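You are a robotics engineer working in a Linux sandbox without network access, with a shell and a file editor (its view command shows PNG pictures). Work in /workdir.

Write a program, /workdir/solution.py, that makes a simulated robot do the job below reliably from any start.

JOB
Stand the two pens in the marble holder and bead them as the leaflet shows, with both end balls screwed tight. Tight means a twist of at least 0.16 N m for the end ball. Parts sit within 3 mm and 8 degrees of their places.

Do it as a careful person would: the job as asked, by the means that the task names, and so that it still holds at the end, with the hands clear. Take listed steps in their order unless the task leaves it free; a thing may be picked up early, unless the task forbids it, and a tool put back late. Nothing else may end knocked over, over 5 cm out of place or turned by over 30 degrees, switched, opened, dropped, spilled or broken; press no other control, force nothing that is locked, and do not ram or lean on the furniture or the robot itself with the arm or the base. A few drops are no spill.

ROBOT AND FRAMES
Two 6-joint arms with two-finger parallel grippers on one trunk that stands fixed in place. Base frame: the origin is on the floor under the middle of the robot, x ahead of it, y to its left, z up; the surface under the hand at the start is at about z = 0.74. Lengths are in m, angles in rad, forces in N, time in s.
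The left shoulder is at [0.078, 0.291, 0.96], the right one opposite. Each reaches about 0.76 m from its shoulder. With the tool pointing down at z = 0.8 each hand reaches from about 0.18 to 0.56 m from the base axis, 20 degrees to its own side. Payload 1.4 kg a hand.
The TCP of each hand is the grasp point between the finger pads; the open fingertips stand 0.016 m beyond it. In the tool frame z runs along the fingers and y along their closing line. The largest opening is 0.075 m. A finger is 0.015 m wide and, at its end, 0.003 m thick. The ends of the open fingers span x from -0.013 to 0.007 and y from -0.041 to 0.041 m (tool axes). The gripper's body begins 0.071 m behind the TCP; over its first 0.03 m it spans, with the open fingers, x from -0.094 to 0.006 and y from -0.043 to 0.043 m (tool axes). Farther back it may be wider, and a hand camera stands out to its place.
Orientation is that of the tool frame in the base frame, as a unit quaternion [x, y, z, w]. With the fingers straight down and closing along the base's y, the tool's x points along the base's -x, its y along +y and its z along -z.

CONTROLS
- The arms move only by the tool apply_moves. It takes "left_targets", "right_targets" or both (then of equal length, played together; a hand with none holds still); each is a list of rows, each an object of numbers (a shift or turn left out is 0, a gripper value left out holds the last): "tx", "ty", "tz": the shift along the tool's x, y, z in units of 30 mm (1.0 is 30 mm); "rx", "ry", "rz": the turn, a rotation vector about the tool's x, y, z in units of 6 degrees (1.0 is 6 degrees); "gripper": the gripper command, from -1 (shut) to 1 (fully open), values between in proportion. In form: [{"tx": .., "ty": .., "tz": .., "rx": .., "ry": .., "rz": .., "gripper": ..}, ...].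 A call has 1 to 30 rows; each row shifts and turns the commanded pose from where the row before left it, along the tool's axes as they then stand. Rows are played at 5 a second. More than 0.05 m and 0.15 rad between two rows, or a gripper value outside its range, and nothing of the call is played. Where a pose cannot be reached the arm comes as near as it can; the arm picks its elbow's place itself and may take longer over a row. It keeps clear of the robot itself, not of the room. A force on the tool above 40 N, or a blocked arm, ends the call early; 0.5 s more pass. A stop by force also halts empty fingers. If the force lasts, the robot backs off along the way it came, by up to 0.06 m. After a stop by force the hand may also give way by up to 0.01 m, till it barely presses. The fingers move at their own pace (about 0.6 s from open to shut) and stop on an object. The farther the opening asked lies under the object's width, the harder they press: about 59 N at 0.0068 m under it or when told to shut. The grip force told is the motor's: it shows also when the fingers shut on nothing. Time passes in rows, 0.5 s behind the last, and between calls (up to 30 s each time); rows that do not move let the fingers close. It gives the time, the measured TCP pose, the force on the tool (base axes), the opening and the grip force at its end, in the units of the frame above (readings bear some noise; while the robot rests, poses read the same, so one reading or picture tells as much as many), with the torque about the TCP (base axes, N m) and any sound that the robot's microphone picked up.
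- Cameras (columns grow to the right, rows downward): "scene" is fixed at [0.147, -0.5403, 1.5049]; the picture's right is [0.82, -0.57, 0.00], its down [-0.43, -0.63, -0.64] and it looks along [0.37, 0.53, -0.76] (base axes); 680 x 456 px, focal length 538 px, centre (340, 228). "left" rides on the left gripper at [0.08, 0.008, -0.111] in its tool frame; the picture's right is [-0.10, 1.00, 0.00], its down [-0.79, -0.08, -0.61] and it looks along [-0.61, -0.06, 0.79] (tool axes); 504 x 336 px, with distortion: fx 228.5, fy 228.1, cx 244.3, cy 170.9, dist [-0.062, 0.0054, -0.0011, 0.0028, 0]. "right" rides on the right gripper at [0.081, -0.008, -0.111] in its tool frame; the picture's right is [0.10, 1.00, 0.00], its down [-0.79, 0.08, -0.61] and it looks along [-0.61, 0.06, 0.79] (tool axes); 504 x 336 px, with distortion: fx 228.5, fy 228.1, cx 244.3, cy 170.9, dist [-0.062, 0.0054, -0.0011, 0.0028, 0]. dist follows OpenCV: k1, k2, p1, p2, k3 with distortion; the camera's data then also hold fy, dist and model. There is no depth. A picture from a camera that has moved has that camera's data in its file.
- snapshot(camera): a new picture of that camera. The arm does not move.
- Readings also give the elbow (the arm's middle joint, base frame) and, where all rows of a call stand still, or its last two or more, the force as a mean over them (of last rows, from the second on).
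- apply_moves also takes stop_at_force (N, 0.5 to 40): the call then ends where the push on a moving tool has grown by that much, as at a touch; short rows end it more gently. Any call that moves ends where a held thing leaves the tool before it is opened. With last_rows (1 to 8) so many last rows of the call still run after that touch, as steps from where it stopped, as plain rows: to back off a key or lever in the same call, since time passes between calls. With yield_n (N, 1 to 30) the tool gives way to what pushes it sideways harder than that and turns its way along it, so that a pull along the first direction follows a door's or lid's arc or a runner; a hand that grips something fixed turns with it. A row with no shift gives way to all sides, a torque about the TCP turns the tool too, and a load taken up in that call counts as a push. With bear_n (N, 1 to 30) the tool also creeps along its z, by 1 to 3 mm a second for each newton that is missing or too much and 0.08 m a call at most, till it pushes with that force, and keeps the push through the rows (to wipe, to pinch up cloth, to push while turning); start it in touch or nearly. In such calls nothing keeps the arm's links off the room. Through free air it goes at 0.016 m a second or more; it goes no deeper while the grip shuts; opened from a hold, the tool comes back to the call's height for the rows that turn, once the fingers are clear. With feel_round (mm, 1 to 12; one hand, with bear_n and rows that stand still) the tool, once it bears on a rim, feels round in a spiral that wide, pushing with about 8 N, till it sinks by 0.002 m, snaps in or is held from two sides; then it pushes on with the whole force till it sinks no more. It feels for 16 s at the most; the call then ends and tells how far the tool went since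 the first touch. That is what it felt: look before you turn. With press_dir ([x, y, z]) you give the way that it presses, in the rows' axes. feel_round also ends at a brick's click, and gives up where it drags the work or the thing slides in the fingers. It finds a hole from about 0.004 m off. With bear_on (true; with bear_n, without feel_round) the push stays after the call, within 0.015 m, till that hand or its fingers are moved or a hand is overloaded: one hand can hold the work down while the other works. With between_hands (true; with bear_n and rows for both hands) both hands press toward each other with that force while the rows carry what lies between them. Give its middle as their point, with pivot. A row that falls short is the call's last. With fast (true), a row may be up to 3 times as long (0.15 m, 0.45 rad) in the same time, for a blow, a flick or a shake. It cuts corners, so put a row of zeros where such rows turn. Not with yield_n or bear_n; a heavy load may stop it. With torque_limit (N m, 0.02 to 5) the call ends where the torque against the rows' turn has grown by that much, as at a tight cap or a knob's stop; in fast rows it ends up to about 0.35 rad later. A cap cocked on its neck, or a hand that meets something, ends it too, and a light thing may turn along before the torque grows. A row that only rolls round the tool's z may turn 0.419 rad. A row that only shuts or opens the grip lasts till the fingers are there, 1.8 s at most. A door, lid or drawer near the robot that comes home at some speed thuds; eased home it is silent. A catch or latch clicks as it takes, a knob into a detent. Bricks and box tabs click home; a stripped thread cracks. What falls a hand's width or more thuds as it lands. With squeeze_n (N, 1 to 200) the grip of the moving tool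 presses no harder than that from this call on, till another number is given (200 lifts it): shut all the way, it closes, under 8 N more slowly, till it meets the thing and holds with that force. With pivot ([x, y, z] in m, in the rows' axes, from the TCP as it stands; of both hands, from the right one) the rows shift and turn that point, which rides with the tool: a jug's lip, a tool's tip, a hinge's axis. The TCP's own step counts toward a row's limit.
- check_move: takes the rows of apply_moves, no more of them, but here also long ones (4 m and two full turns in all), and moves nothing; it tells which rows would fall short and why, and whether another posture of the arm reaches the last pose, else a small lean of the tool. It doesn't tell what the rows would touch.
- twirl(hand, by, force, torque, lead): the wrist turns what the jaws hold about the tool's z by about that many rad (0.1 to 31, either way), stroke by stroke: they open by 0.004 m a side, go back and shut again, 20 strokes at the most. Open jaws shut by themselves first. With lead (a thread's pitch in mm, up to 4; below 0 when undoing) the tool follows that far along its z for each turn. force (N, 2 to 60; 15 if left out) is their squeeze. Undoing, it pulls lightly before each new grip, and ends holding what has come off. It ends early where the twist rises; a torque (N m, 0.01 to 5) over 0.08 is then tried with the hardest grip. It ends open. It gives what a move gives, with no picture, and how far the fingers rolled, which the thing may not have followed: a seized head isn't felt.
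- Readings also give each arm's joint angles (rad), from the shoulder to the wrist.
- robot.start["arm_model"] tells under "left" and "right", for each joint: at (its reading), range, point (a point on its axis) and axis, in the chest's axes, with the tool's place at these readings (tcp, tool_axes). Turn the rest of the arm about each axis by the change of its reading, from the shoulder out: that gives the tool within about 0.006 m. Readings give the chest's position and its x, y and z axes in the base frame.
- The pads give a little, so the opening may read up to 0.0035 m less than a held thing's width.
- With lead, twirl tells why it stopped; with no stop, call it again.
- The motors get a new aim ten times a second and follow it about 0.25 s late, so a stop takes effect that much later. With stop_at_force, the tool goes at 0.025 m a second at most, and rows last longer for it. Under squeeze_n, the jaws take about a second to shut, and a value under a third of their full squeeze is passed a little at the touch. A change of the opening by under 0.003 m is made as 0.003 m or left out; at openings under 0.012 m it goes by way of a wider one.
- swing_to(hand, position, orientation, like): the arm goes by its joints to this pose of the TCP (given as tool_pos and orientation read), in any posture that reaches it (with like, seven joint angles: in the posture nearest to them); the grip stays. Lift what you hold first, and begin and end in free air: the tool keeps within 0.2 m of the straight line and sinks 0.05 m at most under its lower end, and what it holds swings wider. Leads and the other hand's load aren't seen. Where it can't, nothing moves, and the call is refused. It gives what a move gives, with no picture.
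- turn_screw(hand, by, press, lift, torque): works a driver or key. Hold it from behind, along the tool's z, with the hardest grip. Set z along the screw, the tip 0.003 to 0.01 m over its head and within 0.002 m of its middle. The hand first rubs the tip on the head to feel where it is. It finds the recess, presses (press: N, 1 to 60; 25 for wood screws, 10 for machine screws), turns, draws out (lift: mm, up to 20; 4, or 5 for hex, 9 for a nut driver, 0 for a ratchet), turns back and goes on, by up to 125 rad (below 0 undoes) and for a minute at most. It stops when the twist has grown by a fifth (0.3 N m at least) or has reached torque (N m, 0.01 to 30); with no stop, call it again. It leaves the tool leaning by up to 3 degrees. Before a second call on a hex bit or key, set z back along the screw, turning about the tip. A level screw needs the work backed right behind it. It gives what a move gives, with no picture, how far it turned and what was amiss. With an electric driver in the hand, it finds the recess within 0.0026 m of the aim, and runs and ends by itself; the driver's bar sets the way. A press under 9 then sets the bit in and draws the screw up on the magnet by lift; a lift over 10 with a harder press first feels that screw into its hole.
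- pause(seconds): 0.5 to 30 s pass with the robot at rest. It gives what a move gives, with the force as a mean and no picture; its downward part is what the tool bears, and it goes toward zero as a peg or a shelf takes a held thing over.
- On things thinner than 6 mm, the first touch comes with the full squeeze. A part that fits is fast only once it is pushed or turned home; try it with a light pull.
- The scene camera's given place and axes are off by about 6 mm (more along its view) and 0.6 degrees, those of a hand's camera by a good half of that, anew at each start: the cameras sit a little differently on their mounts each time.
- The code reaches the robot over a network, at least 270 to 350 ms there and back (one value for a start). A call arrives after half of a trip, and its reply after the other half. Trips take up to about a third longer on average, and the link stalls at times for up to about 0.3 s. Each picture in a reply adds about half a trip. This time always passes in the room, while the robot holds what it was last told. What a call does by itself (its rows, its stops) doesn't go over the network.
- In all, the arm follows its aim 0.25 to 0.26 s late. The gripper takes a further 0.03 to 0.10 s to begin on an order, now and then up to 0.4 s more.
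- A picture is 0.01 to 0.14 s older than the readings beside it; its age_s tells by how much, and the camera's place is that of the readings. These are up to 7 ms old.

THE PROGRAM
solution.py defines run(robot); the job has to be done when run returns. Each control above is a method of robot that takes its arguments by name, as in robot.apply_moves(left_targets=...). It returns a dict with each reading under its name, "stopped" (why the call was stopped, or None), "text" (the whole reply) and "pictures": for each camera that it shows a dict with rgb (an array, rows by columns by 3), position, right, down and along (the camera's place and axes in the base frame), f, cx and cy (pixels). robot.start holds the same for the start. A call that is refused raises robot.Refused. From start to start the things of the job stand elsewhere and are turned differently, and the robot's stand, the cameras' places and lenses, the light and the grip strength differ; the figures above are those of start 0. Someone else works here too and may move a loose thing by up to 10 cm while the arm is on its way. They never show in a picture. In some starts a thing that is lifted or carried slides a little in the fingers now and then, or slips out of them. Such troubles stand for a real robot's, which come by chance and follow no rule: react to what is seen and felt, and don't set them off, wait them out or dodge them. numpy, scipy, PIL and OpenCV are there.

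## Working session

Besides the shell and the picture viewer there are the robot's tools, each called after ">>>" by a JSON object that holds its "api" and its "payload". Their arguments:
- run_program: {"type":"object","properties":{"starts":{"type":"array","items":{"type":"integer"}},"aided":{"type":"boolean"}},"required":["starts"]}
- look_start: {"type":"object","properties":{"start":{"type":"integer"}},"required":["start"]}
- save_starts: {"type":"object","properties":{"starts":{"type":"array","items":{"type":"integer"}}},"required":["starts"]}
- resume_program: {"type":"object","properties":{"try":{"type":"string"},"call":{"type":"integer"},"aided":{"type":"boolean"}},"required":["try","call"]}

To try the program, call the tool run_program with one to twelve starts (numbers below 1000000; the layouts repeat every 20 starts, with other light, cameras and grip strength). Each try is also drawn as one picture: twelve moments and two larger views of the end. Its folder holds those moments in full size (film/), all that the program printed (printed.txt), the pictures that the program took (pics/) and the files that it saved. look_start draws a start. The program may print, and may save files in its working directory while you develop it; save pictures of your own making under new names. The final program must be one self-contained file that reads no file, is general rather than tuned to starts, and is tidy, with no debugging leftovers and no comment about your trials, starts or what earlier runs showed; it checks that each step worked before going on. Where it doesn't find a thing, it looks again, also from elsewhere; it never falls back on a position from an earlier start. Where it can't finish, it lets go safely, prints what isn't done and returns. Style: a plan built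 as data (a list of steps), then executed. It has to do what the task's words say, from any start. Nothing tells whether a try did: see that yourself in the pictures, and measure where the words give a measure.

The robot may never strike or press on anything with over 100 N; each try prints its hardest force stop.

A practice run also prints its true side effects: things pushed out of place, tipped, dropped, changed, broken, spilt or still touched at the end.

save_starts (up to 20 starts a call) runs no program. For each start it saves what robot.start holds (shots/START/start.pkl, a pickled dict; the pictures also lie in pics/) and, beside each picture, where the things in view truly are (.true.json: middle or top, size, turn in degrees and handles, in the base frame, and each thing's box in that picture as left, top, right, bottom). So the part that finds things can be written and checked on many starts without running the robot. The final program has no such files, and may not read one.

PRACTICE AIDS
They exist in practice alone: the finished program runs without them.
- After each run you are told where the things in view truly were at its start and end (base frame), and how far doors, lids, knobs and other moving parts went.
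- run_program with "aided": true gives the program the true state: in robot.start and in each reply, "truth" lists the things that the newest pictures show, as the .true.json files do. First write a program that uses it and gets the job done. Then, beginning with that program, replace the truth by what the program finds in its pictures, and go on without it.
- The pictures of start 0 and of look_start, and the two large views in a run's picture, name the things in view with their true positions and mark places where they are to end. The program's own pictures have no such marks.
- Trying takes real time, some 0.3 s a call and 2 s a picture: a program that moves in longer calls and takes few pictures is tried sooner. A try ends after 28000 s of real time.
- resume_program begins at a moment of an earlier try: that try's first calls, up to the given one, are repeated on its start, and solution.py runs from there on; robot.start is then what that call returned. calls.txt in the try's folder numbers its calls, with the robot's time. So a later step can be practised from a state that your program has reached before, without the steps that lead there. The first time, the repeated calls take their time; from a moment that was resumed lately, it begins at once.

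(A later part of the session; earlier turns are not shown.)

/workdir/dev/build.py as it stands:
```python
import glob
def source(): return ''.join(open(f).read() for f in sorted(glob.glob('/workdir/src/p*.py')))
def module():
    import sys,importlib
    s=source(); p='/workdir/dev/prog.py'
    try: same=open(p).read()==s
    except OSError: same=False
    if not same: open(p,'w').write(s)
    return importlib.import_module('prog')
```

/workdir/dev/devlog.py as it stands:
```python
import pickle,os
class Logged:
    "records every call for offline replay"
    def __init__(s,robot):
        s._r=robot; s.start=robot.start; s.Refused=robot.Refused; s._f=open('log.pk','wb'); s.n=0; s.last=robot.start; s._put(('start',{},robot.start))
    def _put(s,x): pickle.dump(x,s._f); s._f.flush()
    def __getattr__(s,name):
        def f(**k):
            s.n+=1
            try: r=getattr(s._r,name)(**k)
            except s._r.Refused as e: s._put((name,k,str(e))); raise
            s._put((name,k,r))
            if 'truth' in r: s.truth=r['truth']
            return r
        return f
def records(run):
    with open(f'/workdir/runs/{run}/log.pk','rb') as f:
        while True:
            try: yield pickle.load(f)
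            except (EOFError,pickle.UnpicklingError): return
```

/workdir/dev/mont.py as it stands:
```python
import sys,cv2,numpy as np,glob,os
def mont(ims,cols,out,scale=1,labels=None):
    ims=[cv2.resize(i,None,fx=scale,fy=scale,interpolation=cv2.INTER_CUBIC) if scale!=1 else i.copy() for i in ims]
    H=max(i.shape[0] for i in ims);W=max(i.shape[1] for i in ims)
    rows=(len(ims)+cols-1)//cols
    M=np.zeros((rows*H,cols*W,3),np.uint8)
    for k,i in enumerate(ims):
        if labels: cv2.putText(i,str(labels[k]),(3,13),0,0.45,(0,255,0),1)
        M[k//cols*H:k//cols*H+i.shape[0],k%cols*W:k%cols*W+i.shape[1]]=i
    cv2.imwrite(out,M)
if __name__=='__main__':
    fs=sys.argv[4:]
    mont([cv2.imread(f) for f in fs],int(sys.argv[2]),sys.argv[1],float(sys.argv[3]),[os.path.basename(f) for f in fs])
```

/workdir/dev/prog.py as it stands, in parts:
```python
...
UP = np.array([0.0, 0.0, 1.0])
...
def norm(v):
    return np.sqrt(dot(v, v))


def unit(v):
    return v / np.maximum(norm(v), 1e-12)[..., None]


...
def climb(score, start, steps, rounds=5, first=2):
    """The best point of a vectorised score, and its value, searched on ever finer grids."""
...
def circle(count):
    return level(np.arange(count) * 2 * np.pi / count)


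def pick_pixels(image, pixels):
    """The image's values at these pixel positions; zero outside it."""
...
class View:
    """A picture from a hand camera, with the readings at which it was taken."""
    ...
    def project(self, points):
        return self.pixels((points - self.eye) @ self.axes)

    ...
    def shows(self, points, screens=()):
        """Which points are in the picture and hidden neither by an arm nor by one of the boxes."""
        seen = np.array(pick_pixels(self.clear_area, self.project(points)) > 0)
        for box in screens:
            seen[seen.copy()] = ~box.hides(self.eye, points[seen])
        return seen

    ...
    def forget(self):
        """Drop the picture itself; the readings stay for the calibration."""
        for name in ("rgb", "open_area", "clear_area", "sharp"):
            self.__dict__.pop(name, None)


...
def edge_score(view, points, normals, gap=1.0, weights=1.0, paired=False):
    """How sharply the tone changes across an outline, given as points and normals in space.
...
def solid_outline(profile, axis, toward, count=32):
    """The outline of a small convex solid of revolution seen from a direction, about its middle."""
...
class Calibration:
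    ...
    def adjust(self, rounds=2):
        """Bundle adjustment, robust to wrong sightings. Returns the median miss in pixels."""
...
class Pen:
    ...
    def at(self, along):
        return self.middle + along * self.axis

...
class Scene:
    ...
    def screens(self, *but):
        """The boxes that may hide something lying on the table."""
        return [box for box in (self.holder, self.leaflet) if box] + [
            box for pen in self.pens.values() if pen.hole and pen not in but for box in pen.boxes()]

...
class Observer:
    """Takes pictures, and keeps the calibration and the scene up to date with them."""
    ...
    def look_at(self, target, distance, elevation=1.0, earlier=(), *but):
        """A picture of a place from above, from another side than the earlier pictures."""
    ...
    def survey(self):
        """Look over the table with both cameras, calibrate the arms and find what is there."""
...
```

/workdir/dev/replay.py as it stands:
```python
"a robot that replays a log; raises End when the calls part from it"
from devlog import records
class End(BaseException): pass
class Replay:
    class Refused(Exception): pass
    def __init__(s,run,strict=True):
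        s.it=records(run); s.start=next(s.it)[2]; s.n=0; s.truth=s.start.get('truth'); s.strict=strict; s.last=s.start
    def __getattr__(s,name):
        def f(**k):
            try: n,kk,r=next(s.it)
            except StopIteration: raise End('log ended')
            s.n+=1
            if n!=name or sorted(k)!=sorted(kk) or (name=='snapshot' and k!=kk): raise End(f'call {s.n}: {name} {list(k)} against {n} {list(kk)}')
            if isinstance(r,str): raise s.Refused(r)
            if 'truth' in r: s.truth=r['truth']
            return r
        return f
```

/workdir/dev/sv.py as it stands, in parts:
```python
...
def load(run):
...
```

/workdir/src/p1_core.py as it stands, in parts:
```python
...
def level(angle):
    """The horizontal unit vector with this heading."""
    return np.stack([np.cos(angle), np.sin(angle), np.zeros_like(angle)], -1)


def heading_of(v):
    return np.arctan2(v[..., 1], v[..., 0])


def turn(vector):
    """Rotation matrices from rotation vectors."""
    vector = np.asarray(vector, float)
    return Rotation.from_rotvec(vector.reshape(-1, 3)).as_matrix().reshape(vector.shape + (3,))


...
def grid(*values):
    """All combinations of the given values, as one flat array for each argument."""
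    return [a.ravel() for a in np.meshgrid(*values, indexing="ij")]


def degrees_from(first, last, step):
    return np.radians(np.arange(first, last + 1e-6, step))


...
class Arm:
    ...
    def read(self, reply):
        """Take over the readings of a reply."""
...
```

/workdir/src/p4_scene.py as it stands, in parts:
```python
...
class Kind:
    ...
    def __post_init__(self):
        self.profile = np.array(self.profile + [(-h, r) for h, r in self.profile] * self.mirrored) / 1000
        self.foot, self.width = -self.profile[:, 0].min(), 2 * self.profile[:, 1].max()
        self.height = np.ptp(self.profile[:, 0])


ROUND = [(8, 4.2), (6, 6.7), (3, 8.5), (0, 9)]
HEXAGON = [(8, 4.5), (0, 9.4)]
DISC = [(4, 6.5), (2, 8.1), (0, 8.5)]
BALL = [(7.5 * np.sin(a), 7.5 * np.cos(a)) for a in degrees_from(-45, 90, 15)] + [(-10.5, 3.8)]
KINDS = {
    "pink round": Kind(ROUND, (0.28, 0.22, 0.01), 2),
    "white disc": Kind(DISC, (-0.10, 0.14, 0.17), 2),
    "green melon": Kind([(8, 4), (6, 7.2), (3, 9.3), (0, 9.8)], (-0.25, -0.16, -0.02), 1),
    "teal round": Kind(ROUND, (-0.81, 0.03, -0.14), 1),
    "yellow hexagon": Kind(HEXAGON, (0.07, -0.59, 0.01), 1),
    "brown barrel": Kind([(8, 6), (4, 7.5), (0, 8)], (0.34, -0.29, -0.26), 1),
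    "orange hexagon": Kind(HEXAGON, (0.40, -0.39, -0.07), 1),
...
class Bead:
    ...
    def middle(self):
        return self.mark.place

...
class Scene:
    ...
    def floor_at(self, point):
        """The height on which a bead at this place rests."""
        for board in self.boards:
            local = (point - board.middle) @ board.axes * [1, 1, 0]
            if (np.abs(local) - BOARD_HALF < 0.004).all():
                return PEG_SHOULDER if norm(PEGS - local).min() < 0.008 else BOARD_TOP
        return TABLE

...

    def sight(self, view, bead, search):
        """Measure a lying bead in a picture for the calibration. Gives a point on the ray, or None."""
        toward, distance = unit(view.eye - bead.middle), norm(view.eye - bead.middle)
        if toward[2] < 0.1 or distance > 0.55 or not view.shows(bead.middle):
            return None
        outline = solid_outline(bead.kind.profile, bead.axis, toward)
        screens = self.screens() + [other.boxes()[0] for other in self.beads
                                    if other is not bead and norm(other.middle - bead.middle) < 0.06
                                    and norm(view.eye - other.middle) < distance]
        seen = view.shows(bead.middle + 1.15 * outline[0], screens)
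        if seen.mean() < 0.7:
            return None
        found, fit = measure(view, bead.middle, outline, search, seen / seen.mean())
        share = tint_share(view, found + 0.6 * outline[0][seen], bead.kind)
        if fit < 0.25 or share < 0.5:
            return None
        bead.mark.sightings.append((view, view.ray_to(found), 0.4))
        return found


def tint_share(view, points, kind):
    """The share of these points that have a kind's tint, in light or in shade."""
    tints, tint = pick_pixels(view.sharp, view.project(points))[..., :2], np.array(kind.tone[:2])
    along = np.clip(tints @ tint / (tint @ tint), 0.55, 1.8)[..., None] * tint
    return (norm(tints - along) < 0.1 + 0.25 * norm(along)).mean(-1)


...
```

>>> {"api": "run_program", "payload": {"starts": [61,65,71,77,78,79,60,62], "aided": true}}

```text
start 61: the program ran to its end; ended at 304 s after 130 calls; force stops 0; side effects: none; picture: runs/031_start61/film.png
truly, at the start (base frame, m): marble pen holder middle [0.445, 0.016, 0.768], turned 82.0 degrees; beadable pen middle [0.277, 0.068, 0.758], turned 179.0 degrees; round bead middle [0.521, 0.038, 0.748], turned -33.0 degrees; disc bead middle [0.346, 0.259, 0.759], turned -92.0 degrees; melon bead middle [0.229, -0.011, 0.748], turned -112.0 degrees; disc bead middle [0.315, -0.092, 0.759], turned -90.0 degrees; round bead middle [0.233, 0.23, 0.748], turned 178.0 degrees; beadable pen middle [0.331, 0.066, 0.758], turned -1.0 degrees; round bead middle [0.4, 0.167, 0.748], turned 136.0 degrees; hexagon bead middle [0.275, -0.05, 0.748], turned 103.0 degrees; barrel bead middle [0.389, 0.261, 0.758], turned 26.0 degrees; hexagon bead middle [0.497, -0.192, 0.748], turned -109.0 degrees; end ball middle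 [0.265, 0.329, 0.749], turned 145.0 degrees; end ball middle [0.379, -0.059, 0.747], turned 176.0 degrees; letter tile middle [0.328, -0.44, 0.769], turned -90.0 degrees; letter tile middle [0.282, -0.44, 0.769], turned -90.0 degrees
truly, at the end (base frame, m): marble pen holder middle [0.445, 0.016, 0.768], turned 82.0 degrees; beadable pen middle [0.277, 0.068, 0.758], turned 179.0 degrees; round bead middle [0.521, 0.038, 0.748], turned -33.0 degrees; disc bead middle [0.346, 0.259, 0.759], turned -92.0 degrees; melon bead middle [0.229, -0.011, 0.748], turned -112.0 degrees; disc bead middle [0.315, -0.092, 0.759], turned -90.0 degrees; round bead middle [0.233, 0.23, 0.748], turned 178.0 degrees; beadable pen middle [0.331, 0.066, 0.758], turned -1.0 degrees; round bead middle [0.4, 0.167, 0.748], turned 136.0 degrees; hexagon bead middle [0.275, -0.05, 0.748], turned 103.0 degrees; barrel bead middle [0.389, 0.261, 0.758], turned 26.0 degrees; hexagon bead middle [0.497, -0.192, 0.748], turned -109.0 degrees; end ball middle [0.265, 0.329, 0.749], turned 145.0 degrees; end ball middle [0.379, -0.059, 0.747], turned 176.0 degrees; spare bead middle [0.495, -0.092, 0.763], turned -90.0 degrees; bead board middle [0.405, -0.12, 0.751], turned -90.0 degrees

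start 65: the program ran to its end; ended at 262 s after 124 calls; force stops 0; side effects: none; picture: runs/031_start65/film.png
truly, at the start (base frame, m): marble pen holder middle [0.501, -0.267, 0.768], turned -37.0 degrees; beadable pen middle [0.375, 0.088, 0.758], turned 180.0 degrees; round bead middle [0.616, -0.143, 0.748], turned 125.0 degrees; disc bead middle [0.51, 0.271, 0.759], turned -85.0 degrees; melon bead middle [0.284, -0.12, 0.748], turned 59.0 degrees; disc bead middle [0.367, -0.092, 0.759], turned -91.0 degrees; round bead middle [0.47, 0.251, 0.758], turned 41.0 degrees; beadable pen middle [0.429, 0.088, 0.758], turned 0.0 degrees; round bead middle [0.596, 0.155, 0.748], turned 102.0 degrees; hexagon bead middle [0.444, -0.038, 0.748], turned -112.0 degrees; barrel bead middle [0.564, 0.298, 0.758], turned -65.0 degrees; hexagon bead middle [0.272, -0.137, 0.749], turned 69.0 degrees; end ball middle [0.669, 0.263, 0.749], turned -33.0 degrees; end ball middle [0.298, -0.077, 0.749], turned 105.0 degrees; bead board middle [0.457, -0.121, 0.751], turned -91.0 degrees; spare bead middle [0.547, -0.094, 0.763], turned -91.0 degrees
truly, at the end (base frame, m): marble pen holder middle [0.501, -0.267, 0.768], turned -37.0 degrees; beadable pen middle [0.375, 0.088, 0.758], turned 180.0 degrees; round bead middle [0.616, -0.143, 0.748], turned 125.0 degrees; melon bead middle [0.284, -0.12, 0.748], turned 59.0 degrees; disc bead middle [0.367, -0.092, 0.759], turned -91.0 degrees; beadable pen middle [0.429, 0.088, 0.758], turned 0.0 degrees; round bead middle [0.596, 0.155, 0.748], turned 102.0 degrees; hexagon bead middle [0.444, -0.038, 0.748], turned -112.0 degrees; barrel bead middle [0.564, 0.298, 0.758], turned -65.0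 degrees; hexagon bead middle [0.272, -0.137, 0.749], turned 69.0 degrees; end ball middle [0.298, -0.077, 0.749], turned 105.0 degrees; leaflet middle [0.734, -0.113, 0.873], turned -88.0 degrees; spare bead middle [0.547, -0.094, 0.763], turned -91.0 degrees; bead board middle [0.457, -0.121, 0.751], turned -91.0 degrees; letter tile middle [0.516, -0.44, 0.769], turned -90.0 degrees; letter tile middle [0.47, -0.44, 0.769], turned -90.0 degrees

start 71: the program ran to its end; ended at 287 s after 127 calls; force stops 0; side effects: none; picture: runs/031_start71/film.png
truly, at the start (base frame, m): marble pen holder middle [0.525, -0.013, 0.768], turned -73.0 degrees; beadable pen middle [0.252, -0.011, 0.758], turned -178.0 degrees; round bead middle [0.503, -0.195, 0.758], turned 94.0 degrees; disc bead middle [0.396, 0.242, 0.759], turned -100.0 degrees; melon bead middle [0.391, -0.095, 0.748], turned 142.0 degrees; disc bead middle [0.315, -0.142, 0.759], turned -90.0 degrees; round bead middle [0.245, 0.105, 0.748], turned -144.0 degrees; beadable pen middle [0.305, -0.01, 0.758], turned 3.0 degrees; round bead middle [0.387, 0.282, 0.748], turned 148.0 degrees; hexagon bead middle [0.435, -0.028, 0.748], turned 83.0 degrees; barrel bead middle [0.436, 0.105, 0.748], turned -70.0 degrees; hexagon bead middle [0.592, -0.113, 0.75], turned -50.0 degrees; end ball middle [0.268, 0.263, 0.749], turned 60.0 degrees; end ball middle [0.393, -0.256, 0.749], turned -178.0 degrees; spare bead middle [0.327, 0.198, 0.763], turned -100.0 degrees; letter tile middle [0.282, -0.49, 0.769], turned -90.0 degrees
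truly, at the end (base frame, m): marble pen holder middle [0.525, -0.013, 0.768], turned -73.0 degrees; beadable pen middle [0.252, -0.011, 0.758], turned -178.0 degrees; round bead middle [0.503, -0.195, 0.758], turned 94.0 degrees; disc bead middle [0.396, 0.242, 0.759], turned -100.0 degrees; melon bead middle [0.391, -0.095, 0.748], turned 142.0 degrees; disc bead middle [0.315, -0.142, 0.759], turned -90.0 degrees; round bead middle [0.245, 0.105, 0.748], turned -144.0 degrees; beadable pen middle [0.305, -0.01, 0.758], turned 3.0 degrees; round bead middle [0.387, 0.282, 0.748], turned 148.0 degrees; hexagon bead middle [0.435, -0.028, 0.748], turned 83.0 degrees; barrel bead middle [0.436, 0.105, 0.748], turned -70.0 degrees; hexagon bead middle [0.592, -0.113, 0.75], turned -50.0 degrees; end ball middle [0.268, 0.263, 0.749], turned 60.0 degrees; end ball middle [0.393, -0.256, 0.749], turned -178.0 degrees; bead board middle [0.405, -0.17, 0.751], turned -90.0 degrees; spare bead middle [0.495, -0.142, 0.763], turned -90.0 degrees

start 77: the program ran to its end; ended at 310 s after 128 calls; force stops 0; side effects: none; picture: runs/031_start77/film.png
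truly, at the start (base frame, m): marble pen holder middle [0.491, -0.057, 0.768], turned -77.0 degrees; beadable pen middle [0.3, -0.045, 0.758], turned 178.0 degrees; round bead middle [0.353, -0.364, 0.748], turned 109.0 degrees; disc bead middle [0.488, 0.113, 0.759], turned -92.0 degrees; melon bead middle [0.399, -0.346, 0.748], turned 126.0 degrees; disc bead middle [0.365, -0.224, 0.759], turned -95.0 degrees; round bead middle [0.449, 0.097, 0.758], turned -127.0 degrees; beadable pen middle [0.353, -0.048, 0.758], turned -2.0 degrees; round bead middle [0.293, 0.178, 0.748], turned -13.0 degrees; hexagon bead middle [0.295, -0.206, 0.748], turned -84.0 degrees; barrel bead middle [0.554, 0.166, 0.748], turned 146.0 degrees; hexagon bead middle [0.46, -0.402, 0.748], turned -133.0 degrees; end ball middle [0.606, 0.074, 0.759], turned -165.0 degrees; end ball middle [0.578, -0.039, 0.749], turned 116.0 degrees; spare bead middle [0.426, 0.058, 0.763], turned -92.0 degrees; letter tile middle [0.332, -0.59, 0.769], turned -90.0 degrees
truly, at the end (base frame, m): marble pen holder middle [0.491, -0.057, 0.768], turned -77.0 degrees; beadable pen middle [0.3, -0.045, 0.758], turned 178.0 degrees; round bead middle [0.353, -0.364, 0.748], turned 109.0 degrees; disc bead middle [0.488, 0.113, 0.759], turned -92.0 degrees; melon bead middle [0.399, -0.346, 0.748], turned 126.0 degrees; disc bead middle [0.365, -0.224, 0.759], turned -95.0 degrees; round bead middle [0.449, 0.097, 0.758], turned -127.0 degrees; beadable pen middle [0.353, -0.048, 0.758], turned -2.0 degrees; round bead middle [0.293, 0.178, 0.748], turned -13.0 degrees; hexagon bead middle [0.295, -0.206, 0.748], turned -84.0 degrees; barrel bead middle [0.554, 0.166, 0.748], turned 146.0 degrees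; hexagon bead middle [0.46, -0.402, 0.748], turned -133.0 degrees; end ball middle [0.606, 0.074, 0.759], turned -165.0 degrees; end ball middle [0.578, -0.039, 0.749], turned 116.0 degrees; bead board middle [0.452, -0.26, 0.751], turned -95.0 degrees; spare bead middle [0.545, -0.24, 0.763], turned -95.0 degrees

start 78: the program ran to its end; ended at 285 s after 125 calls; force stops 0; side effects: none; picture: runs/031_start78/film.png
truly, at the start (base frame, m): marble pen holder middle [0.509, -0.056, 0.768], turned -80.0 degrees; beadable pen middle [0.329, -0.032, 0.758], turned 166.0 degrees; round bead middle [0.434, -0.022, 0.748], turned -16.0 degrees; disc bead middle [0.425, 0.168, 0.759], turned -90.0 degrees; melon bead middle [0.399, -0.293, 0.748], turned 117.0 degrees; disc bead middle [0.327, -0.173, 0.759], turned -88.0 degrees; round bead middle [0.5, 0.056, 0.748], turned 28.0 degrees; beadable pen middle [0.381, -0.045, 0.758], turned -13.0 degrees; round bead middle [0.486, 0.228, 0.748], turned -40.0 degrees; hexagon bead middle [0.465, -0.313, 0.748], turned 48.0 degrees; barrel bead middle [0.519, 0.107, 0.758], turned -102.0 degrees; hexagon bead middle [0.436, -0.196, 0.758], turned -9.0 degrees; end ball middle [0.471, 0.201, 0.747], turned -1.0 degrees; end ball middle [0.582, -0.076, 0.749], turned 76.0 degrees; bead board middle [0.418, -0.198, 0.751], turned -88.0 degrees; pen rest middle [0.362, -0.011, 0.747], turned -104.0 degrees
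truly, at the end (base frame, m): marble pen holder middle [0.509, -0.056, 0.768], turned -80.0 degrees; beadable pen middle [0.329, -0.032, 0.758], turned 166.0 degrees; round bead middle [0.434, -0.022, 0.748], turned -16.0 degrees; melon bead middle [0.399, -0.293, 0.748], turned 117.0 degrees; disc bead middle [0.327, -0.173, 0.759], turned -88.0 degrees; round bead middle [0.5, 0.056, 0.748], turned 28.0 degrees; beadable pen middle [0.381, -0.045, 0.758], turned -13.0 degrees; hexagon bead middle [0.465, -0.313, 0.748], turned 48.0 degrees; hexagon bead middle [0.436, -0.196, 0.758], turned -9.0 degrees; end ball middle [0.582, -0.076, 0.749], turned 76.0 degrees; spare bead middle [0.507, -0.166, 0.763], turned -88.0 degrees; bead board middle [0.418, -0.198, 0.751], turned -88.0 degrees; leaflet middle [0.732, -0.159, 0.873], turned -86.0 degrees; letter tile middle [0.516, -0.54, 0.769], turned -90.0 degrees; tile holder middle [0.425, -0.54, 0.751], turned -90.0 degrees; letter tile middle [0.378, -0.54, 0.769], turned -90.0 degrees

start 79: the program ran to its end; ended at 305 s after 127 calls; force stops 0; side effects: none; picture: runs/031_start79/film.png
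truly, at the start (base frame, m): marble pen holder middle [0.609, -0.064, 0.768], turned -137.0 degrees; beadable pen middle [0.393, -0.091, 0.758], turned -179.0 degrees; round bead middle [0.37, -0.372, 0.748], turned 59.0 degrees; disc bead middle [0.446, 0.135, 0.759], turned -84.0 degrees; melon bead middle [0.637, -0.304, 0.758], turned 91.0 degrees; disc bead middle [0.454, -0.254, 0.759], turned -92.0 degrees; round bead middle [0.328, 0.117, 0.748], turned -6.0 degrees; beadable pen middle [0.447, -0.091, 0.758], turned 1.0 degrees; round bead middle [0.686, 0.125, 0.749], turned -81.0 degrees; hexagon bead middle [0.413, -0.294, 0.748], turned 116.0 degrees; barrel bead middle [0.493, -0.027, 0.748], turned -139.0 degrees; hexagon bead middle [0.588, -0.162, 0.748], turned 72.0 degrees; end ball middle [0.353, -0.055, 0.749], turned -78.0 degrees; end ball middle [0.574, -0.282, 0.759], turned -115.0 degrees; spare bead middle [0.393, 0.073, 0.763], turned -84.0 degrees; letter tile middle [0.382, -0.59, 0.769], turned -90.0 degrees
truly, at the end (base frame, m): marble pen holder middle [0.609, -0.064, 0.768], turned -137.0 degrees; beadable pen middle [0.393, -0.091, 0.758], turned -179.0 degrees; round bead middle [0.37, -0.372, 0.748], turned 59.0 degrees; disc bead middle [0.446, 0.135, 0.759], turned -84.0 degrees; melon bead middle [0.637, -0.304, 0.758], turned 91.0 degrees; disc bead middle [0.454, -0.254, 0.759], turned -92.0 degrees; round bead middle [0.328, 0.117, 0.748], turned -6.0 degrees; beadable pen middle [0.447, -0.091, 0.758], turned 1.0 degrees; round bead middle [0.686, 0.125, 0.749], turned -81.0 degrees; hexagon bead middle [0.413, -0.294, 0.748], turned 116.0 degrees; barrel bead middle [0.493, -0.027, 0.748], turned -139.0 degrees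; hexagon bead middle [0.588, -0.162, 0.748], turned 72.0 degrees; end ball middle [0.353, -0.055, 0.749], turned -78.0 degrees; end ball middle [0.574, -0.282, 0.759], turned -115.0 degrees; bead board middle [0.543, -0.285, 0.751], turned -92.0 degrees; letter tile middle [0.428, -0.59, 0.769], turned -90.0 degrees

start 60: the program ran to its end; ended at 296 s after 128 calls; force stops 0; side effects: none; picture: runs/031_start60/film.png
truly, at the start (base frame, m): marble pen holder middle [0.501, -0.004, 0.768], turned 142.0 degrees; beadable pen middle [0.332, -0.058, 0.758], turned -176.0 degrees; round bead middle [0.315, -0.286, 0.748], turned -178.0 degrees; disc bead middle [0.437, 0.17, 0.759], turned -95.0 degrees; melon bead middle [0.517, -0.283, 0.748], turned -86.0 degrees; disc bead middle [0.365, -0.192, 0.759], turned -90.0 degrees; round bead middle [0.452, 0.245, 0.748], turned 104.0 degrees; beadable pen middle [0.385, -0.055, 0.758], turned 4.0 degrees; round bead middle [0.337, 0.236, 0.748], turned -97.0 degrees; hexagon bead middle [0.4, -0.298, 0.748], turned -143.0 degrees; barrel bead middle [0.465, 0.107, 0.758], turned 9.0 degrees; hexagon bead middle [0.278, -0.036, 0.748], turned -119.0 degrees; end ball middle [0.301, 0.231, 0.749], turned 146.0 degrees; end ball middle [0.464, -0.127, 0.749], turned -136.0 degrees; pen rest middle [0.357, -0.028, 0.747], turned -87.0 degrees; spare bead middle [0.373, 0.119, 0.763], turned -95.0 degrees
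truly, at the end (base frame, m): marble pen holder middle [0.501, -0.004, 0.768], turned 142.0 degrees; beadable pen middle [0.332, -0.058, 0.758], turned -176.0 degrees; round bead middle [0.315, -0.286, 0.748], turned -178.0 degrees; disc bead middle [0.437, 0.17, 0.759], turned -95.0 degrees; melon bead middle [0.517, -0.283, 0.748], turned -86.0 degrees; disc bead middle [0.365, -0.192, 0.759], turned -90.0 degrees; round bead middle [0.452, 0.245, 0.748], turned 104.0 degrees; beadable pen middle [0.385, -0.055, 0.758], turned 4.0 degrees; round bead middle [0.337, 0.236, 0.748], turned -97.0 degrees; hexagon bead middle [0.4, -0.298, 0.748], turned -143.0 degrees; barrel bead middle [0.465, 0.107, 0.758], turned 9.0 degrees; hexagon bead middle [0.278, -0.036, 0.748], turned -119.0 degrees; end ball middle [0.301, 0.231, 0.749], turned 146.0 degrees; end ball middle [0.464, -0.127, 0.749], turned -136.0 degrees; bead board middle [0.455, -0.22, 0.751], turned -90.0 degrees; spare bead middle [0.545, -0.192, 0.763], turned -90.0 degrees

start 62: the program ran to its end; ended at 281 s after 125 calls; force stops 0; side effects: none; picture: runs/031_start62/film.png
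truly, at the start (base frame, m): marble pen holder middle [0.446, -0.008, 0.768], turned -56.0 degrees; beadable pen middle [0.213, 0.014, 0.758], turned 173.0 degrees; round bead middle [0.395, -0.191, 0.758], turned 79.0 degrees; disc bead middle [0.299, 0.244, 0.759], turned -89.0 degrees; melon bead middle [0.328, -0.277, 0.748], turned 38.0 degrees; disc bead middle [0.198, -0.154, 0.759], turned -87.0 degrees; round bead middle [0.481, 0.111, 0.748], turned 39.0 degrees; beadable pen middle [0.267, 0.007, 0.758], turned -6.0 degrees; hexagon bead middle [0.419, -0.273, 0.748], turned 58.0 degrees; barrel bead middle [0.336, 0.119, 0.748], turned -174.0 degrees; hexagon bead middle [0.257, -0.173, 0.758], turned -90.0 degrees; end ball middle [0.416, 0.181, 0.759], turned 121.0 degrees; end ball middle [0.332, -0.084, 0.749], turned 70.0 degrees; spare bead middle [0.378, -0.144, 0.763], turned -87.0 degrees; bead board middle [0.29, -0.177, 0.751], turned -87.0 degrees; spare bead middle [0.24, 0.187, 0.763], turned -89.0 degrees
truly, at the end (base frame, m): marble pen holder middle [0.446, -0.008, 0.768], turned -56.0 degrees; beadable pen middle [0.213, 0.014, 0.758], turned 173.0 degrees; round bead middle [0.395, -0.191, 0.758], turned 79.0 degrees; disc bead middle [0.299, 0.244, 0.759], turned -89.0 degrees; melon bead middle [0.328, -0.277, 0.748], turned 38.0 degrees; disc bead middle [0.198, -0.154, 0.759], turned -87.0 degrees; beadable pen middle [0.267, 0.007, 0.758], turned -6.0 degrees; round bead middle [0.203, 0.238, 0.748], turned -104.0 degrees; hexagon bead middle [0.419, -0.273, 0.748], turned 58.0 degrees; barrel bead middle [0.336, 0.119, 0.748], turned -174.0 degrees; hexagon bead middle [0.257, -0.173, 0.758], turned -90.0 degrees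; end ball middle [0.416, 0.181, 0.759], turned 121.0 degrees; end ball middle [0.332, -0.084, 0.749], turned 70.0 degrees; letter tile middle [0.37, -0.49, 0.769], turned -90.0 degrees; letter tile middle [0.416, -0.49, 0.769], turned -90.0 degrees; letter tile middle [0.324, -0.49, 0.769], turned -90.0 degrees
```

```bash
cd /workdir/dev; cat > t20.py <<'EOF'
from sv import *
from replay import *
import prog
R31=sorted(os.path.basename(d) for d in glob.glob('/workdir/runs/031*'))
def collected(run):
    f=f'/workdir/tmp/col_{run}.pk'
    if os.path.exists(f): return pickle.load(open(f,'rb'))
    View.forget=lambda s:[s.__dict__.pop(n,None) for n in("open_area","clear_area","sharp")]
    rb=Replay(run); O=Observer(rb); O.survey(); S=O.scene; out=[]; T={}
    for n,k,r in records(run):
        for t in r.get('truth',[]): T[(t['name'],*np.round(t['centre'],2))]=t
    T=list(T.values())
    todo=[(b.middle,b) for b in S.beads if b.name not in('black disc','red hexagon','blue round')]+[(p.at(-.02),None) for p in S.pens.values()]
    for target,b in sorted(todo,key=lambda t:-t[0][1]):
        vs=[]
        for k in range(3 if b else 2):
            try: vs.append(O.look_at(target,0.18 if b else 0.2,[1.15,.8,.8][k],vs))
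            except Trouble as t: print(t)
        for v in vs: v.forget()
        out.append((b,vs,min(T,key=lambda t:norm(target-t['centre'])),target))
    O.motion.robot=None; pickle.dump((O,out,T),open(f,'wb')); return O,out,T
def crop(v,p,mm=16,size=128):
    u=v.project(p); k=size/(2*mm*1e-3/norm(v.eye-p)*228)
    up=v.project(p+.005*UP)-u; a=np.arctan2(up[0],-up[1]); M=cv2.getRotationMatrix2D(tuple(map(float,u)),np.degrees(a),k); M[:,2]+=size/2-u
    return cv2.warpAffine(v.rgb[...,::-1].copy(),M,(size,size),flags=cv2.INTER_CUBIC)
if __name__=='__main__':
    for run in R31[int(sys.argv[1])::2]: O,out,T=collected(run); print(run,len(out),O.calibration.adjust(),[(b.name,(norm(b.middle-t['centre'])*1e3).round()) for b,vs,t,_ in out if b and norm(b.middle-t['centre'])>.012])
EOF
python3 t20.py 0 > ../tmp/a.txt 2>&1 & python3 t20.py 1 > ../tmp/b.txt 2>&1; wait; cat ../tmp/a.txt ../tmp/b.txt; cat > t21.py <<'EOF'
from t20 import *
ims=[];L=[]
for run in R31:
    O,out,T=collected(run)
    for b,vs,t,_ in out:
        if b and (t['tilt']>5 or b.name=='end ball' or run.endswith('60') and b.name!='pink round'):
            for k in range(3): ims.append(crop(vs[min(k,len(vs)-1)],b.middle)); L.append('%s T%d y%d'%(run[-2:],t['tilt'],t['yaw']) if k==0 else '%d'%np.degrees(np.arcsin(unit(vs[min(k,len(vs)-1)].eye-b.middle)[2])))
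mont(ims,12,'/workdir/tmp/m.png',1,L)
EOF
python3 t21.py
```

```text
031_start60 13 0.47341515145133545 []
031_start62 13 0.5495021161514099 [('end ball', np.float64(13.0)), ('white disc', np.float64(14.0)), ('orange hexagon', np.float64(14.0)), ('pink round', np.float64(15.0)), ('yellow hexagon', np.float64(16.0)), ('green melon', np.float64(16.0))]
031_start71 13 0.5190282268793848 []
031_start78 13 0.48015511850225245 []
031_start61 13 0.5101723921512314 [('end ball', np.float64(12.0))]
031_start65 13 0.6120109952938599 []
031_start77 13 0.5218020202298455 [('brown barrel', np.float64(14.0)), ('white disc', np.float64(13.0)), ('pink round', np.float64(12.0)), ('end ball', np.float64(16.0)), ('end ball', np.float64(16.0)), ('yellow hexagon', np.float64(13.0)), ('white disc', np.float64(13.0)), ('green melon', np.float64(17.0)), ('pink round', np.float64(17.0)), ('orange hexagon', np.float64(18.0))]
031_start79 13 0.540020096047978 []
```

View /workdir/tmp/m.png

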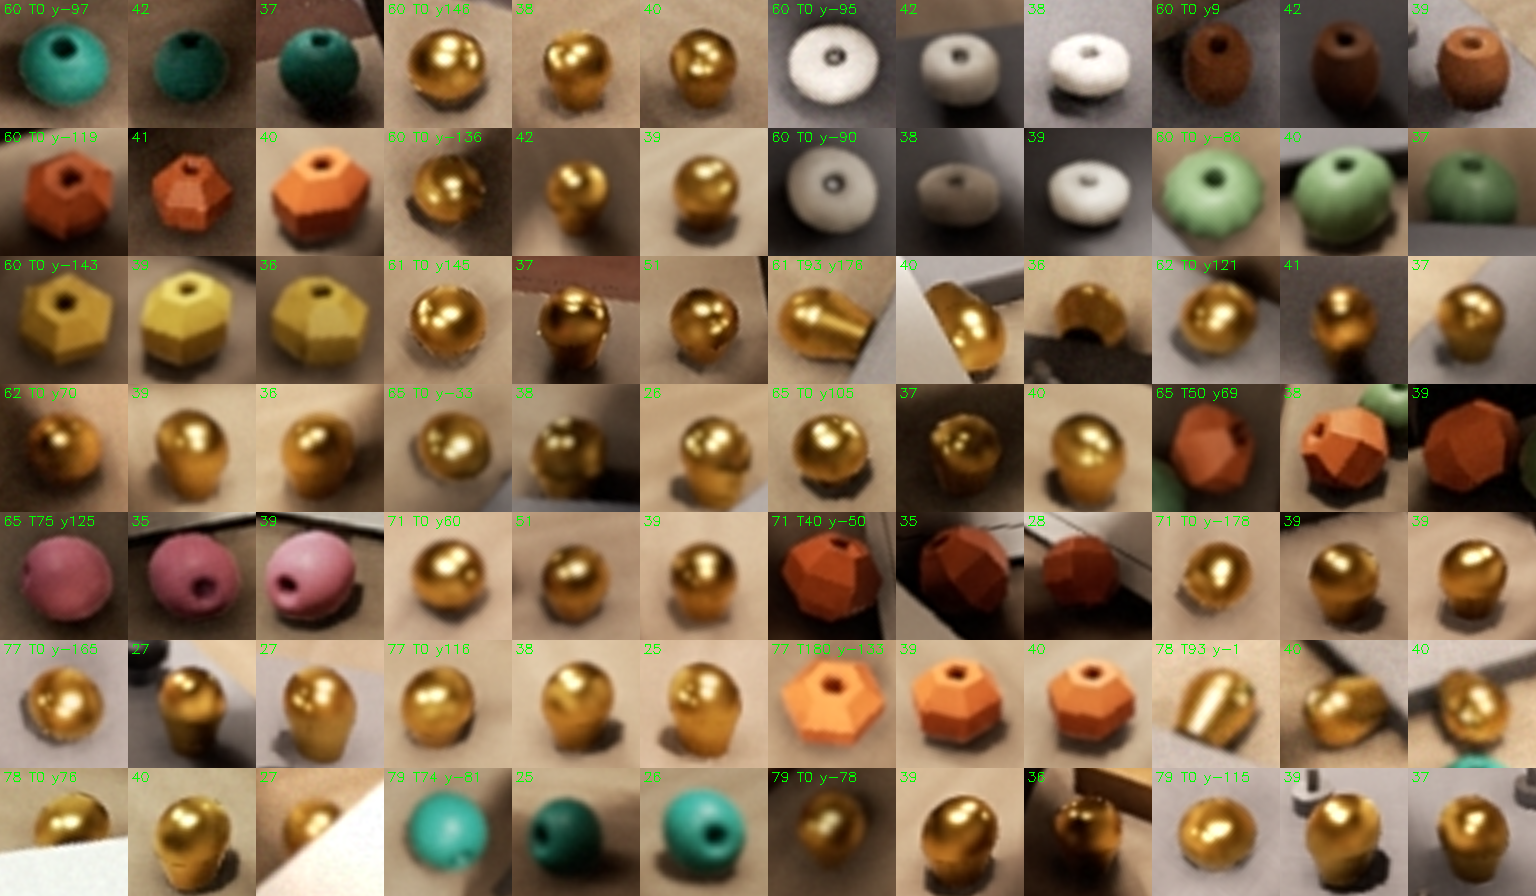

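```bash
cd /workdir/dev; cat > t22.py <<'EOF'
from t20 import *
D={}
for run in R31:
    O,out,T=collected(run)
    for b,vs,t,_ in out:
        if b and t['tilt'] in(0,180):
            for v in vs:
                if v.shows(b.middle+.011*circle(8),O.scene.screens()).all():
                    u=v.project(b.middle); v.sharp; D.setdefault(b.name.split()[1],[]).append((v,b.middle))
init={'round':[(8,4.2),(6,6.7),(3,8.5),(0,9)],'disc':[(4,6),(2,8.1),(0,8.5)],'melon':[(8,4),(6,7.2),(3,9.3),(0,9.8)],'hexagon':[(8,5),(3,9.3)],'barrel':[(8,6),(4,7.5),(0,8)],'ball':[(7.5,1),(6.5,3.8),(3.8,6.5),(0,7.5),(-3,6.9),(-7,5),(-10.5,4)]}
for k,p in init.items():
    p=np.array(p,float)
    def sc(p):
        pr=(p if k=='ball' else np.r_[p,p*[-1,1]])/1e3
        return np.mean([edge_score(v,m+o[0],o[1],.8) for v,m in D[k] for o in [solid_outline(pr,UP,unit(v.eye-m))]])
    best=sc(p); b0=best
    for step in(.6,.3,.3,.15):
        for i in range(len(p)):
            for s in(step,-step):
                q=p.copy(); q[i,1]+=s; x=sc(q)
                if x>best+1e-4: best,p=x,q
    print(k,len(D[k]),'%.3f %.3f'%(b0,best),p.round(1).tolist())
EOF
python3 t22.py
```

```text
round 65 0.504 0.506 [[8.0, 3.9], [6.0, 6.4], [3.0, 8.4], [0.0, 8.6]]
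disc 46 0.366 0.372 [[4.0, 6.3], [2.0, 8.4], [0.0, 8.5]]
melon 24 0.451 0.452 [[8.0, 4.0], [6.0, 7.2], [3.0, 9.2], [0.0, 9.6]]
hexagon 41 0.513 0.521 [[8.0, 4.2], [3.0, 9.0]]
barrel 24 0.505 0.533 [[8.0, 5.4], [4.0, 7.0], [0.0, 7.4]]
ball 40 0.589 0.604 [[7.5, 1.0], [6.5, 4.1], [3.8, 6.2], [0.0, 7.0], [-3.0, 6.3], [-7.0, 4.7], [-10.5, 3.6]]
```

```bash
cd /workdir; python3 - <<'EOF'
p='src/p4_scene.py'; s=open(p).read()
a=s.index('ROUND = '); b=s.index('KINDS = {')
s=s[:a]+'''ROUND = [(8, 4), (6, 6.4), (3, 8.4), (0, 8.7)]
HEXAGON = [(8, 4.3), (3, 9.1)]
DISC = [(4, 6.3), (2, 8.2), (0, 8.4)]
BALL = [(7.2 * np.sin(a), 7.2 * np.cos(a)) for a in degrees_from(-15, 90, 15)] + [(-10.5, 3.7)]
'''+s[b:]
s=s.replace("[(8, 4), (6, 7.2), (3, 9.3), (0, 9.8)]","[(8, 4), (6, 7.2), (3, 9.2), (0, 9.6)]").replace("[(8, 6), (4, 7.5), (0, 8)]","[(8, 5.4), (4, 7.1), (0, 7.6)]")
s=s.replace("2 * self.profile[:, 1].max()\n","2 * self.profile[:, 1].max() + 0.0006\n")
s=s.replace('''        self.height = np.ptp(self.profile[:, 0])
''','''        self.height = np.ptp(self.profile[:, 0])

    def rest_height(self, axis):
        """How high above the floor the middle lies when the axis points this way."""
        rise = axis[..., 2:]
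        return (np.sqrt(np.maximum(1 - rise**2, 0)) * (self.profile[:, 1] + 0.0003)
                - rise * self.profile[:, 0]).max(-1)
''')
s=s.replace('''def tint_share(''','''def hole_score(view, middles, axes, kind):
    """How much darker than all round it the mouth of a bead's hole is, for many poses."""
    facing = dot(axes, unit(view.eye - middles))
    outward = axes * np.sign(facing)[..., None]
    first = unit(np.cross(outward, [0.3, 0.5, 0.01]))
    ring = circle(8)[:, :2] @ np.stack([first, np.cross(outward, first)], -2)
    mouths = (middles + (kind.foot - 0.0004) * outward)[..., None, :]
    around, inside = (pick_pixels(view.sharp, view.project(points))[..., 2] for points in (
        mouths + 0.0042 * ring - 0.0008 * outward[..., None, :], mouths + 0.0008 * ring))
    contrast = np.sort(around, -1)[..., 1:4].mean(-1) - inside.mean(-1)
    return np.clip(contrast / 0.12, -0.4, 1) * np.clip(np.abs(facing) / 0.3 - 0.5, 0, 1)


def tint_share(''')
s=s.replace('''    def sight(self, view, bead, search):''','''    def fit_axis(self, bead, views):
        """Fit a lying bead's axis to close pictures. Gives it, the middle, and its lead over others."""
        kind, floor = bead.kind, self.floor_at(bead.middle)
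        screens = self.screens() + self.boards

        def pose_of(poses):
            axes = turn(poses[..., 2:] @ np.eye(3)[:2])[..., 2]
            return np.concatenate([poses[..., :2], floor + kind.rest_height(axes)[..., None]], -1), axes

        def score(poses):
            middles, axes = pose_of(poses)
            total = 0
            for view in views:
                toward = unit(view.eye - bead.middle)
                points, normals = solid_outline(kind.profile, axes, toward, 24)
                seen = view.shows(bead.middle + solid_outline(kind.profile, UP, toward, 24)[0], screens)
                total += edge_score(view, middles[:, None] + points, normals, 1.2, seen)
                if kind.mirrored and seen.mean() > 0.6:
                    total += 0.15 * hole_score(view, middles, axes, kind)
            return total / len(views)

        swings = np.stack(grid(*[np.arange(-2.0, 2.1, 0.2)] * 2), -1)
        swings = swings[norm(swings) < (1.65 if kind.mirrored else 2.05)]
        shifts = np.stack(grid(*[np.arange(-0.0024, 0.003, 0.0012)] * 2), -1) + bead.middle[:2]
        scores = np.array([score(np.c_[np.tile(shift, (len(swings), 1)), swings]) for shift in shifts])
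        fits = []
        for group in (norm(swings) < 0.25, norm(swings) > 0.5):
            shift, swing = np.unravel_index(np.argmax(scores - 9 * ~group), scores.shape)
            fits.append(climb(lambda poses: score(poses) - 9 * ((norm(poses[:, 2:]) > 0.4) != (norm(swings[swing]) > 0.4)),
                              np.r_[shifts[shift], swings[swing]], [0.0006, 0.0006, 0.1, 0.1], 3, 1))
        lead = fits[0][1] - fits[1][1]
        return *pose_of(fits[int(lead < 0)][0]), lead

    def sight(self, view, bead, search):''')
open(p,'w').write(s)
EOF
cd dev; cat > t22.py <<'EOF'
from t20 import *
D={}
for run in R31:
    O,out,T=collected(run)
    for b,vs,t,_ in out:
        if b:
            t0=time.time(); r=[O.scene.fit_axis(b,vs[:n]) for n in(2,3)]; dt=time.time()-t0
            if t['tilt'] in(0,180): D.setdefault(b.name,[]).append([x[2] for x in r]+[np.degrees(np.arccos(r[1][1][2]))])
            else: print(run[-2:],b.name,t['tilt'],t['yaw'],['lead %.3f tilt %d az %d'%(l,np.degrees(np.arccos(a[2])),np.degrees(heading_of(a))) for m,a,l in r],'%.1f'%dt)
            [v.__dict__.pop('sharp',0) for v in vs]
for k,v in D.items(): v=np.array(v); print(k,np.sort(v[:,0])[:6]*100,np.sort(v[:,1])[:6]*100,v[:,2].max())
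EOF
python3 t22.py
```

```text
61 end ball 93 176.0 ['lead -0.114 tilt 93 az 85', 'lead -0.124 tilt 95 az 85'] 0.4
65 orange hexagon 50 69.0 ['lead -0.176 tilt 49 az -171', 'lead -0.133 tilt 36 az -161'] 0.4
65 pink round 75 125.0 ['lead -0.118 tilt 63 az 173', 'lead -0.152 tilt 64 az 169'] 0.4
71 orange hexagon 40 -50.0 ['lead -0.141 tilt 30 az 55', 'lead -0.013 tilt 38 az 45'] 0.3
78 end ball 93 -1.0 ['lead -0.052 tilt 83 az -72', 'lead -0.037 tilt 61 az -94'] 0.4
79 teal round 74 -81.0 ['lead -0.051 tilt 71 az 123', 'lead -0.101 tilt 69 az 131'] 0.4
pink round [5.16 5.19 5.94 6.53 7.2  7.22] [3.41 4.67 6.95 7.7  8.86 9.12] 9.344853403413238
teal round [ 0.45  2.61  2.98 10.9  12.21 13.23] [ 9.59 13.88 13.94 15.4  16.22 16.25] 12.372323640365153
end ball [0.04 0.06 0.08 0.09 0.15 0.21] [-0.61  0.23  0.57  0.7   0.86  1.1 ] 54.1505743458852
white disc [2.63 3.63 4.56 7.02 7.94 8.28] [ 5.26  8.75  8.96 10.27 10.34 11.15] 4.0514600119595165
brown barrel [ 4.45  5.65  6.59 10.72 11.97 14.53] [ 7.39 11.96 16.55 16.59 18.21 18.87] 8.402847092582698
orange hexagon [ 6.31  9.84 10.84 11.56 12.44 13.8 ] [ 4.33  8.93  9.32 14.37 15.35 16.44] 11.946092933975208
green melon [3.93 4.34 5.01 5.32 7.23 7.35] [6.24 6.42 6.84 8.56 9.25 9.44] 6.219974116528548
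yellow hexagon [ 1.99  4.07  4.1   6.65  9.84 11.13] [3.29 3.5  5.19 7.97 8.8  9.7 ] 16.886959044927032
```

```bash
cd /workdir; python3 - <<'EOF'
p='src/p4_scene.py'; s=open(p).read()
a=s.index('        swings = np.stack(grid(*[np.arange(-2.0'); b=s.index('    def sight(self, view, bead')
s=s[:a]+'''        shifts = np.stack(grid(*[np.arange(-0.003, 0.0035, 0.001)] * 2), -1) + bead.middle[:2]
        fits = []
        for low, high in ((0, 0), (0.55, 1.57) if kind.mirrored else (1.55, 1.9)):
            tilts, ways = grid(np.arange(low, high + 0.01, 0.25), degrees_from(0, 350, 12) * bool(high))
            starts = np.unique(np.c_[tilts, ways], axis=0)
            starts = np.c_[np.repeat(shifts, len(starts), 0), np.tile(starts, (len(shifts), 1))]
            scores = np.concatenate([score(part) for part in np.array_split(starts, len(starts) // 500 + 1)])
            fits.append(climb(lambda poses: score(poses) - (poses[:, 2] < low) - (poses[:, 2] > high),
                              starts[np.argmax(scores)], [0.0005, 0.0005, 0.12, 0.1], 3, 1))
        lead = fits[0][1] - fits[1][1]
        return *pose_of(fits[int(lead < 0)][0]), lead

'''+s[b:]
s=s.replace("            axes = turn(poses[..., 2:] @ np.eye(3)[:2])[..., 2]\n","            axes = np.sin(poses[..., 2:3]) * level(poses[..., 3]) + np.cos(poses[..., 2:3]) * UP\n")
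s=s.replace("return np.clip(contrast / 0.12, -0.4, 1) * np.clip(np.abs(facing) / 0.3 - 0.5, 0, 1)","return np.maximum(contrast / (np.abs(contrast) + 0.1), -0.3) * np.clip(np.abs(facing) / 0.25 - 0.5, 0, 1)")
s=s.replace("total += 0.15 * hole_score","total += 0.25 * hole_score")
s=s.replace("Gives it, the middle, and its lead over others.","Gives middle, axis and the lead of 'upright'.")
open(p,'w').write(s)
EOF
cd dev; python3 t22.py
```

```text
61 end ball 93 176.0 ['lead -0.116 tilt 93 az 86', 'lead -0.123 tilt 96 az 85'] 0.2
65 orange hexagon 50 69.0 ['lead -0.249 tilt 48 az -171', 'lead -0.206 tilt 53 az -173'] 0.4
65 pink round 75 125.0 ['lead -0.164 tilt 67 az 169', 'lead -0.208 tilt 67 az 169'] 0.4
71 orange hexagon 40 -50.0 ['lead -0.180 tilt 34 az 53', 'lead -0.141 tilt 31 az 38'] 0.4
78 end ball 93 -1.0 ['lead -0.053 tilt 92 az -74', 'lead -0.039 tilt 104 az 86'] 0.2
79 teal round 74 -81.0 ['lead -0.077 tilt 79 az 121', 'lead -0.122 tilt 70 az 130'] 0.4
pink round [12.72 13.41 13.51 13.74 13.89 13.99] [ 8.84 11.3  14.55 14.95 15.67 15.79] 0.0
teal round [ 4.51  8.77 14.21 15.3  15.59 17.23] [10.89 13.32 15.91 17.59 18.08 18.47] 0.0
end ball [0.98 2.79 3.02 3.08 3.22 3.69] [2.34 5.4  5.48 6.56 6.64 6.99] 0.0
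white disc [ 2.01  2.24  5.45  9.57  9.67 11.19] [ 6.71 10.25 11.52 11.58 12.92 13.9 ] 0.0
brown barrel [ 9.01 12.28 15.2  15.65 15.95 17.34] [10.1  12.76 15.95 16.43 17.13 20.03] 0.0
orange hexagon [ 9.96 13.19 13.2  13.86 15.34 16.99] [ 9.04 14.92 15.28 16.13 17.14 17.6 ] 0.0
green melon [ 7.61  8.46 10.88 14.16 16.85 16.98] [10.49 12.13 13.41 16.95 17.55 17.71] 0.0
yellow hexagon [ 7.07 12.73 13.26 13.61 13.61 14.27] [12.39 12.43 13.52 14.24 15.75 16.93] 0.0
```

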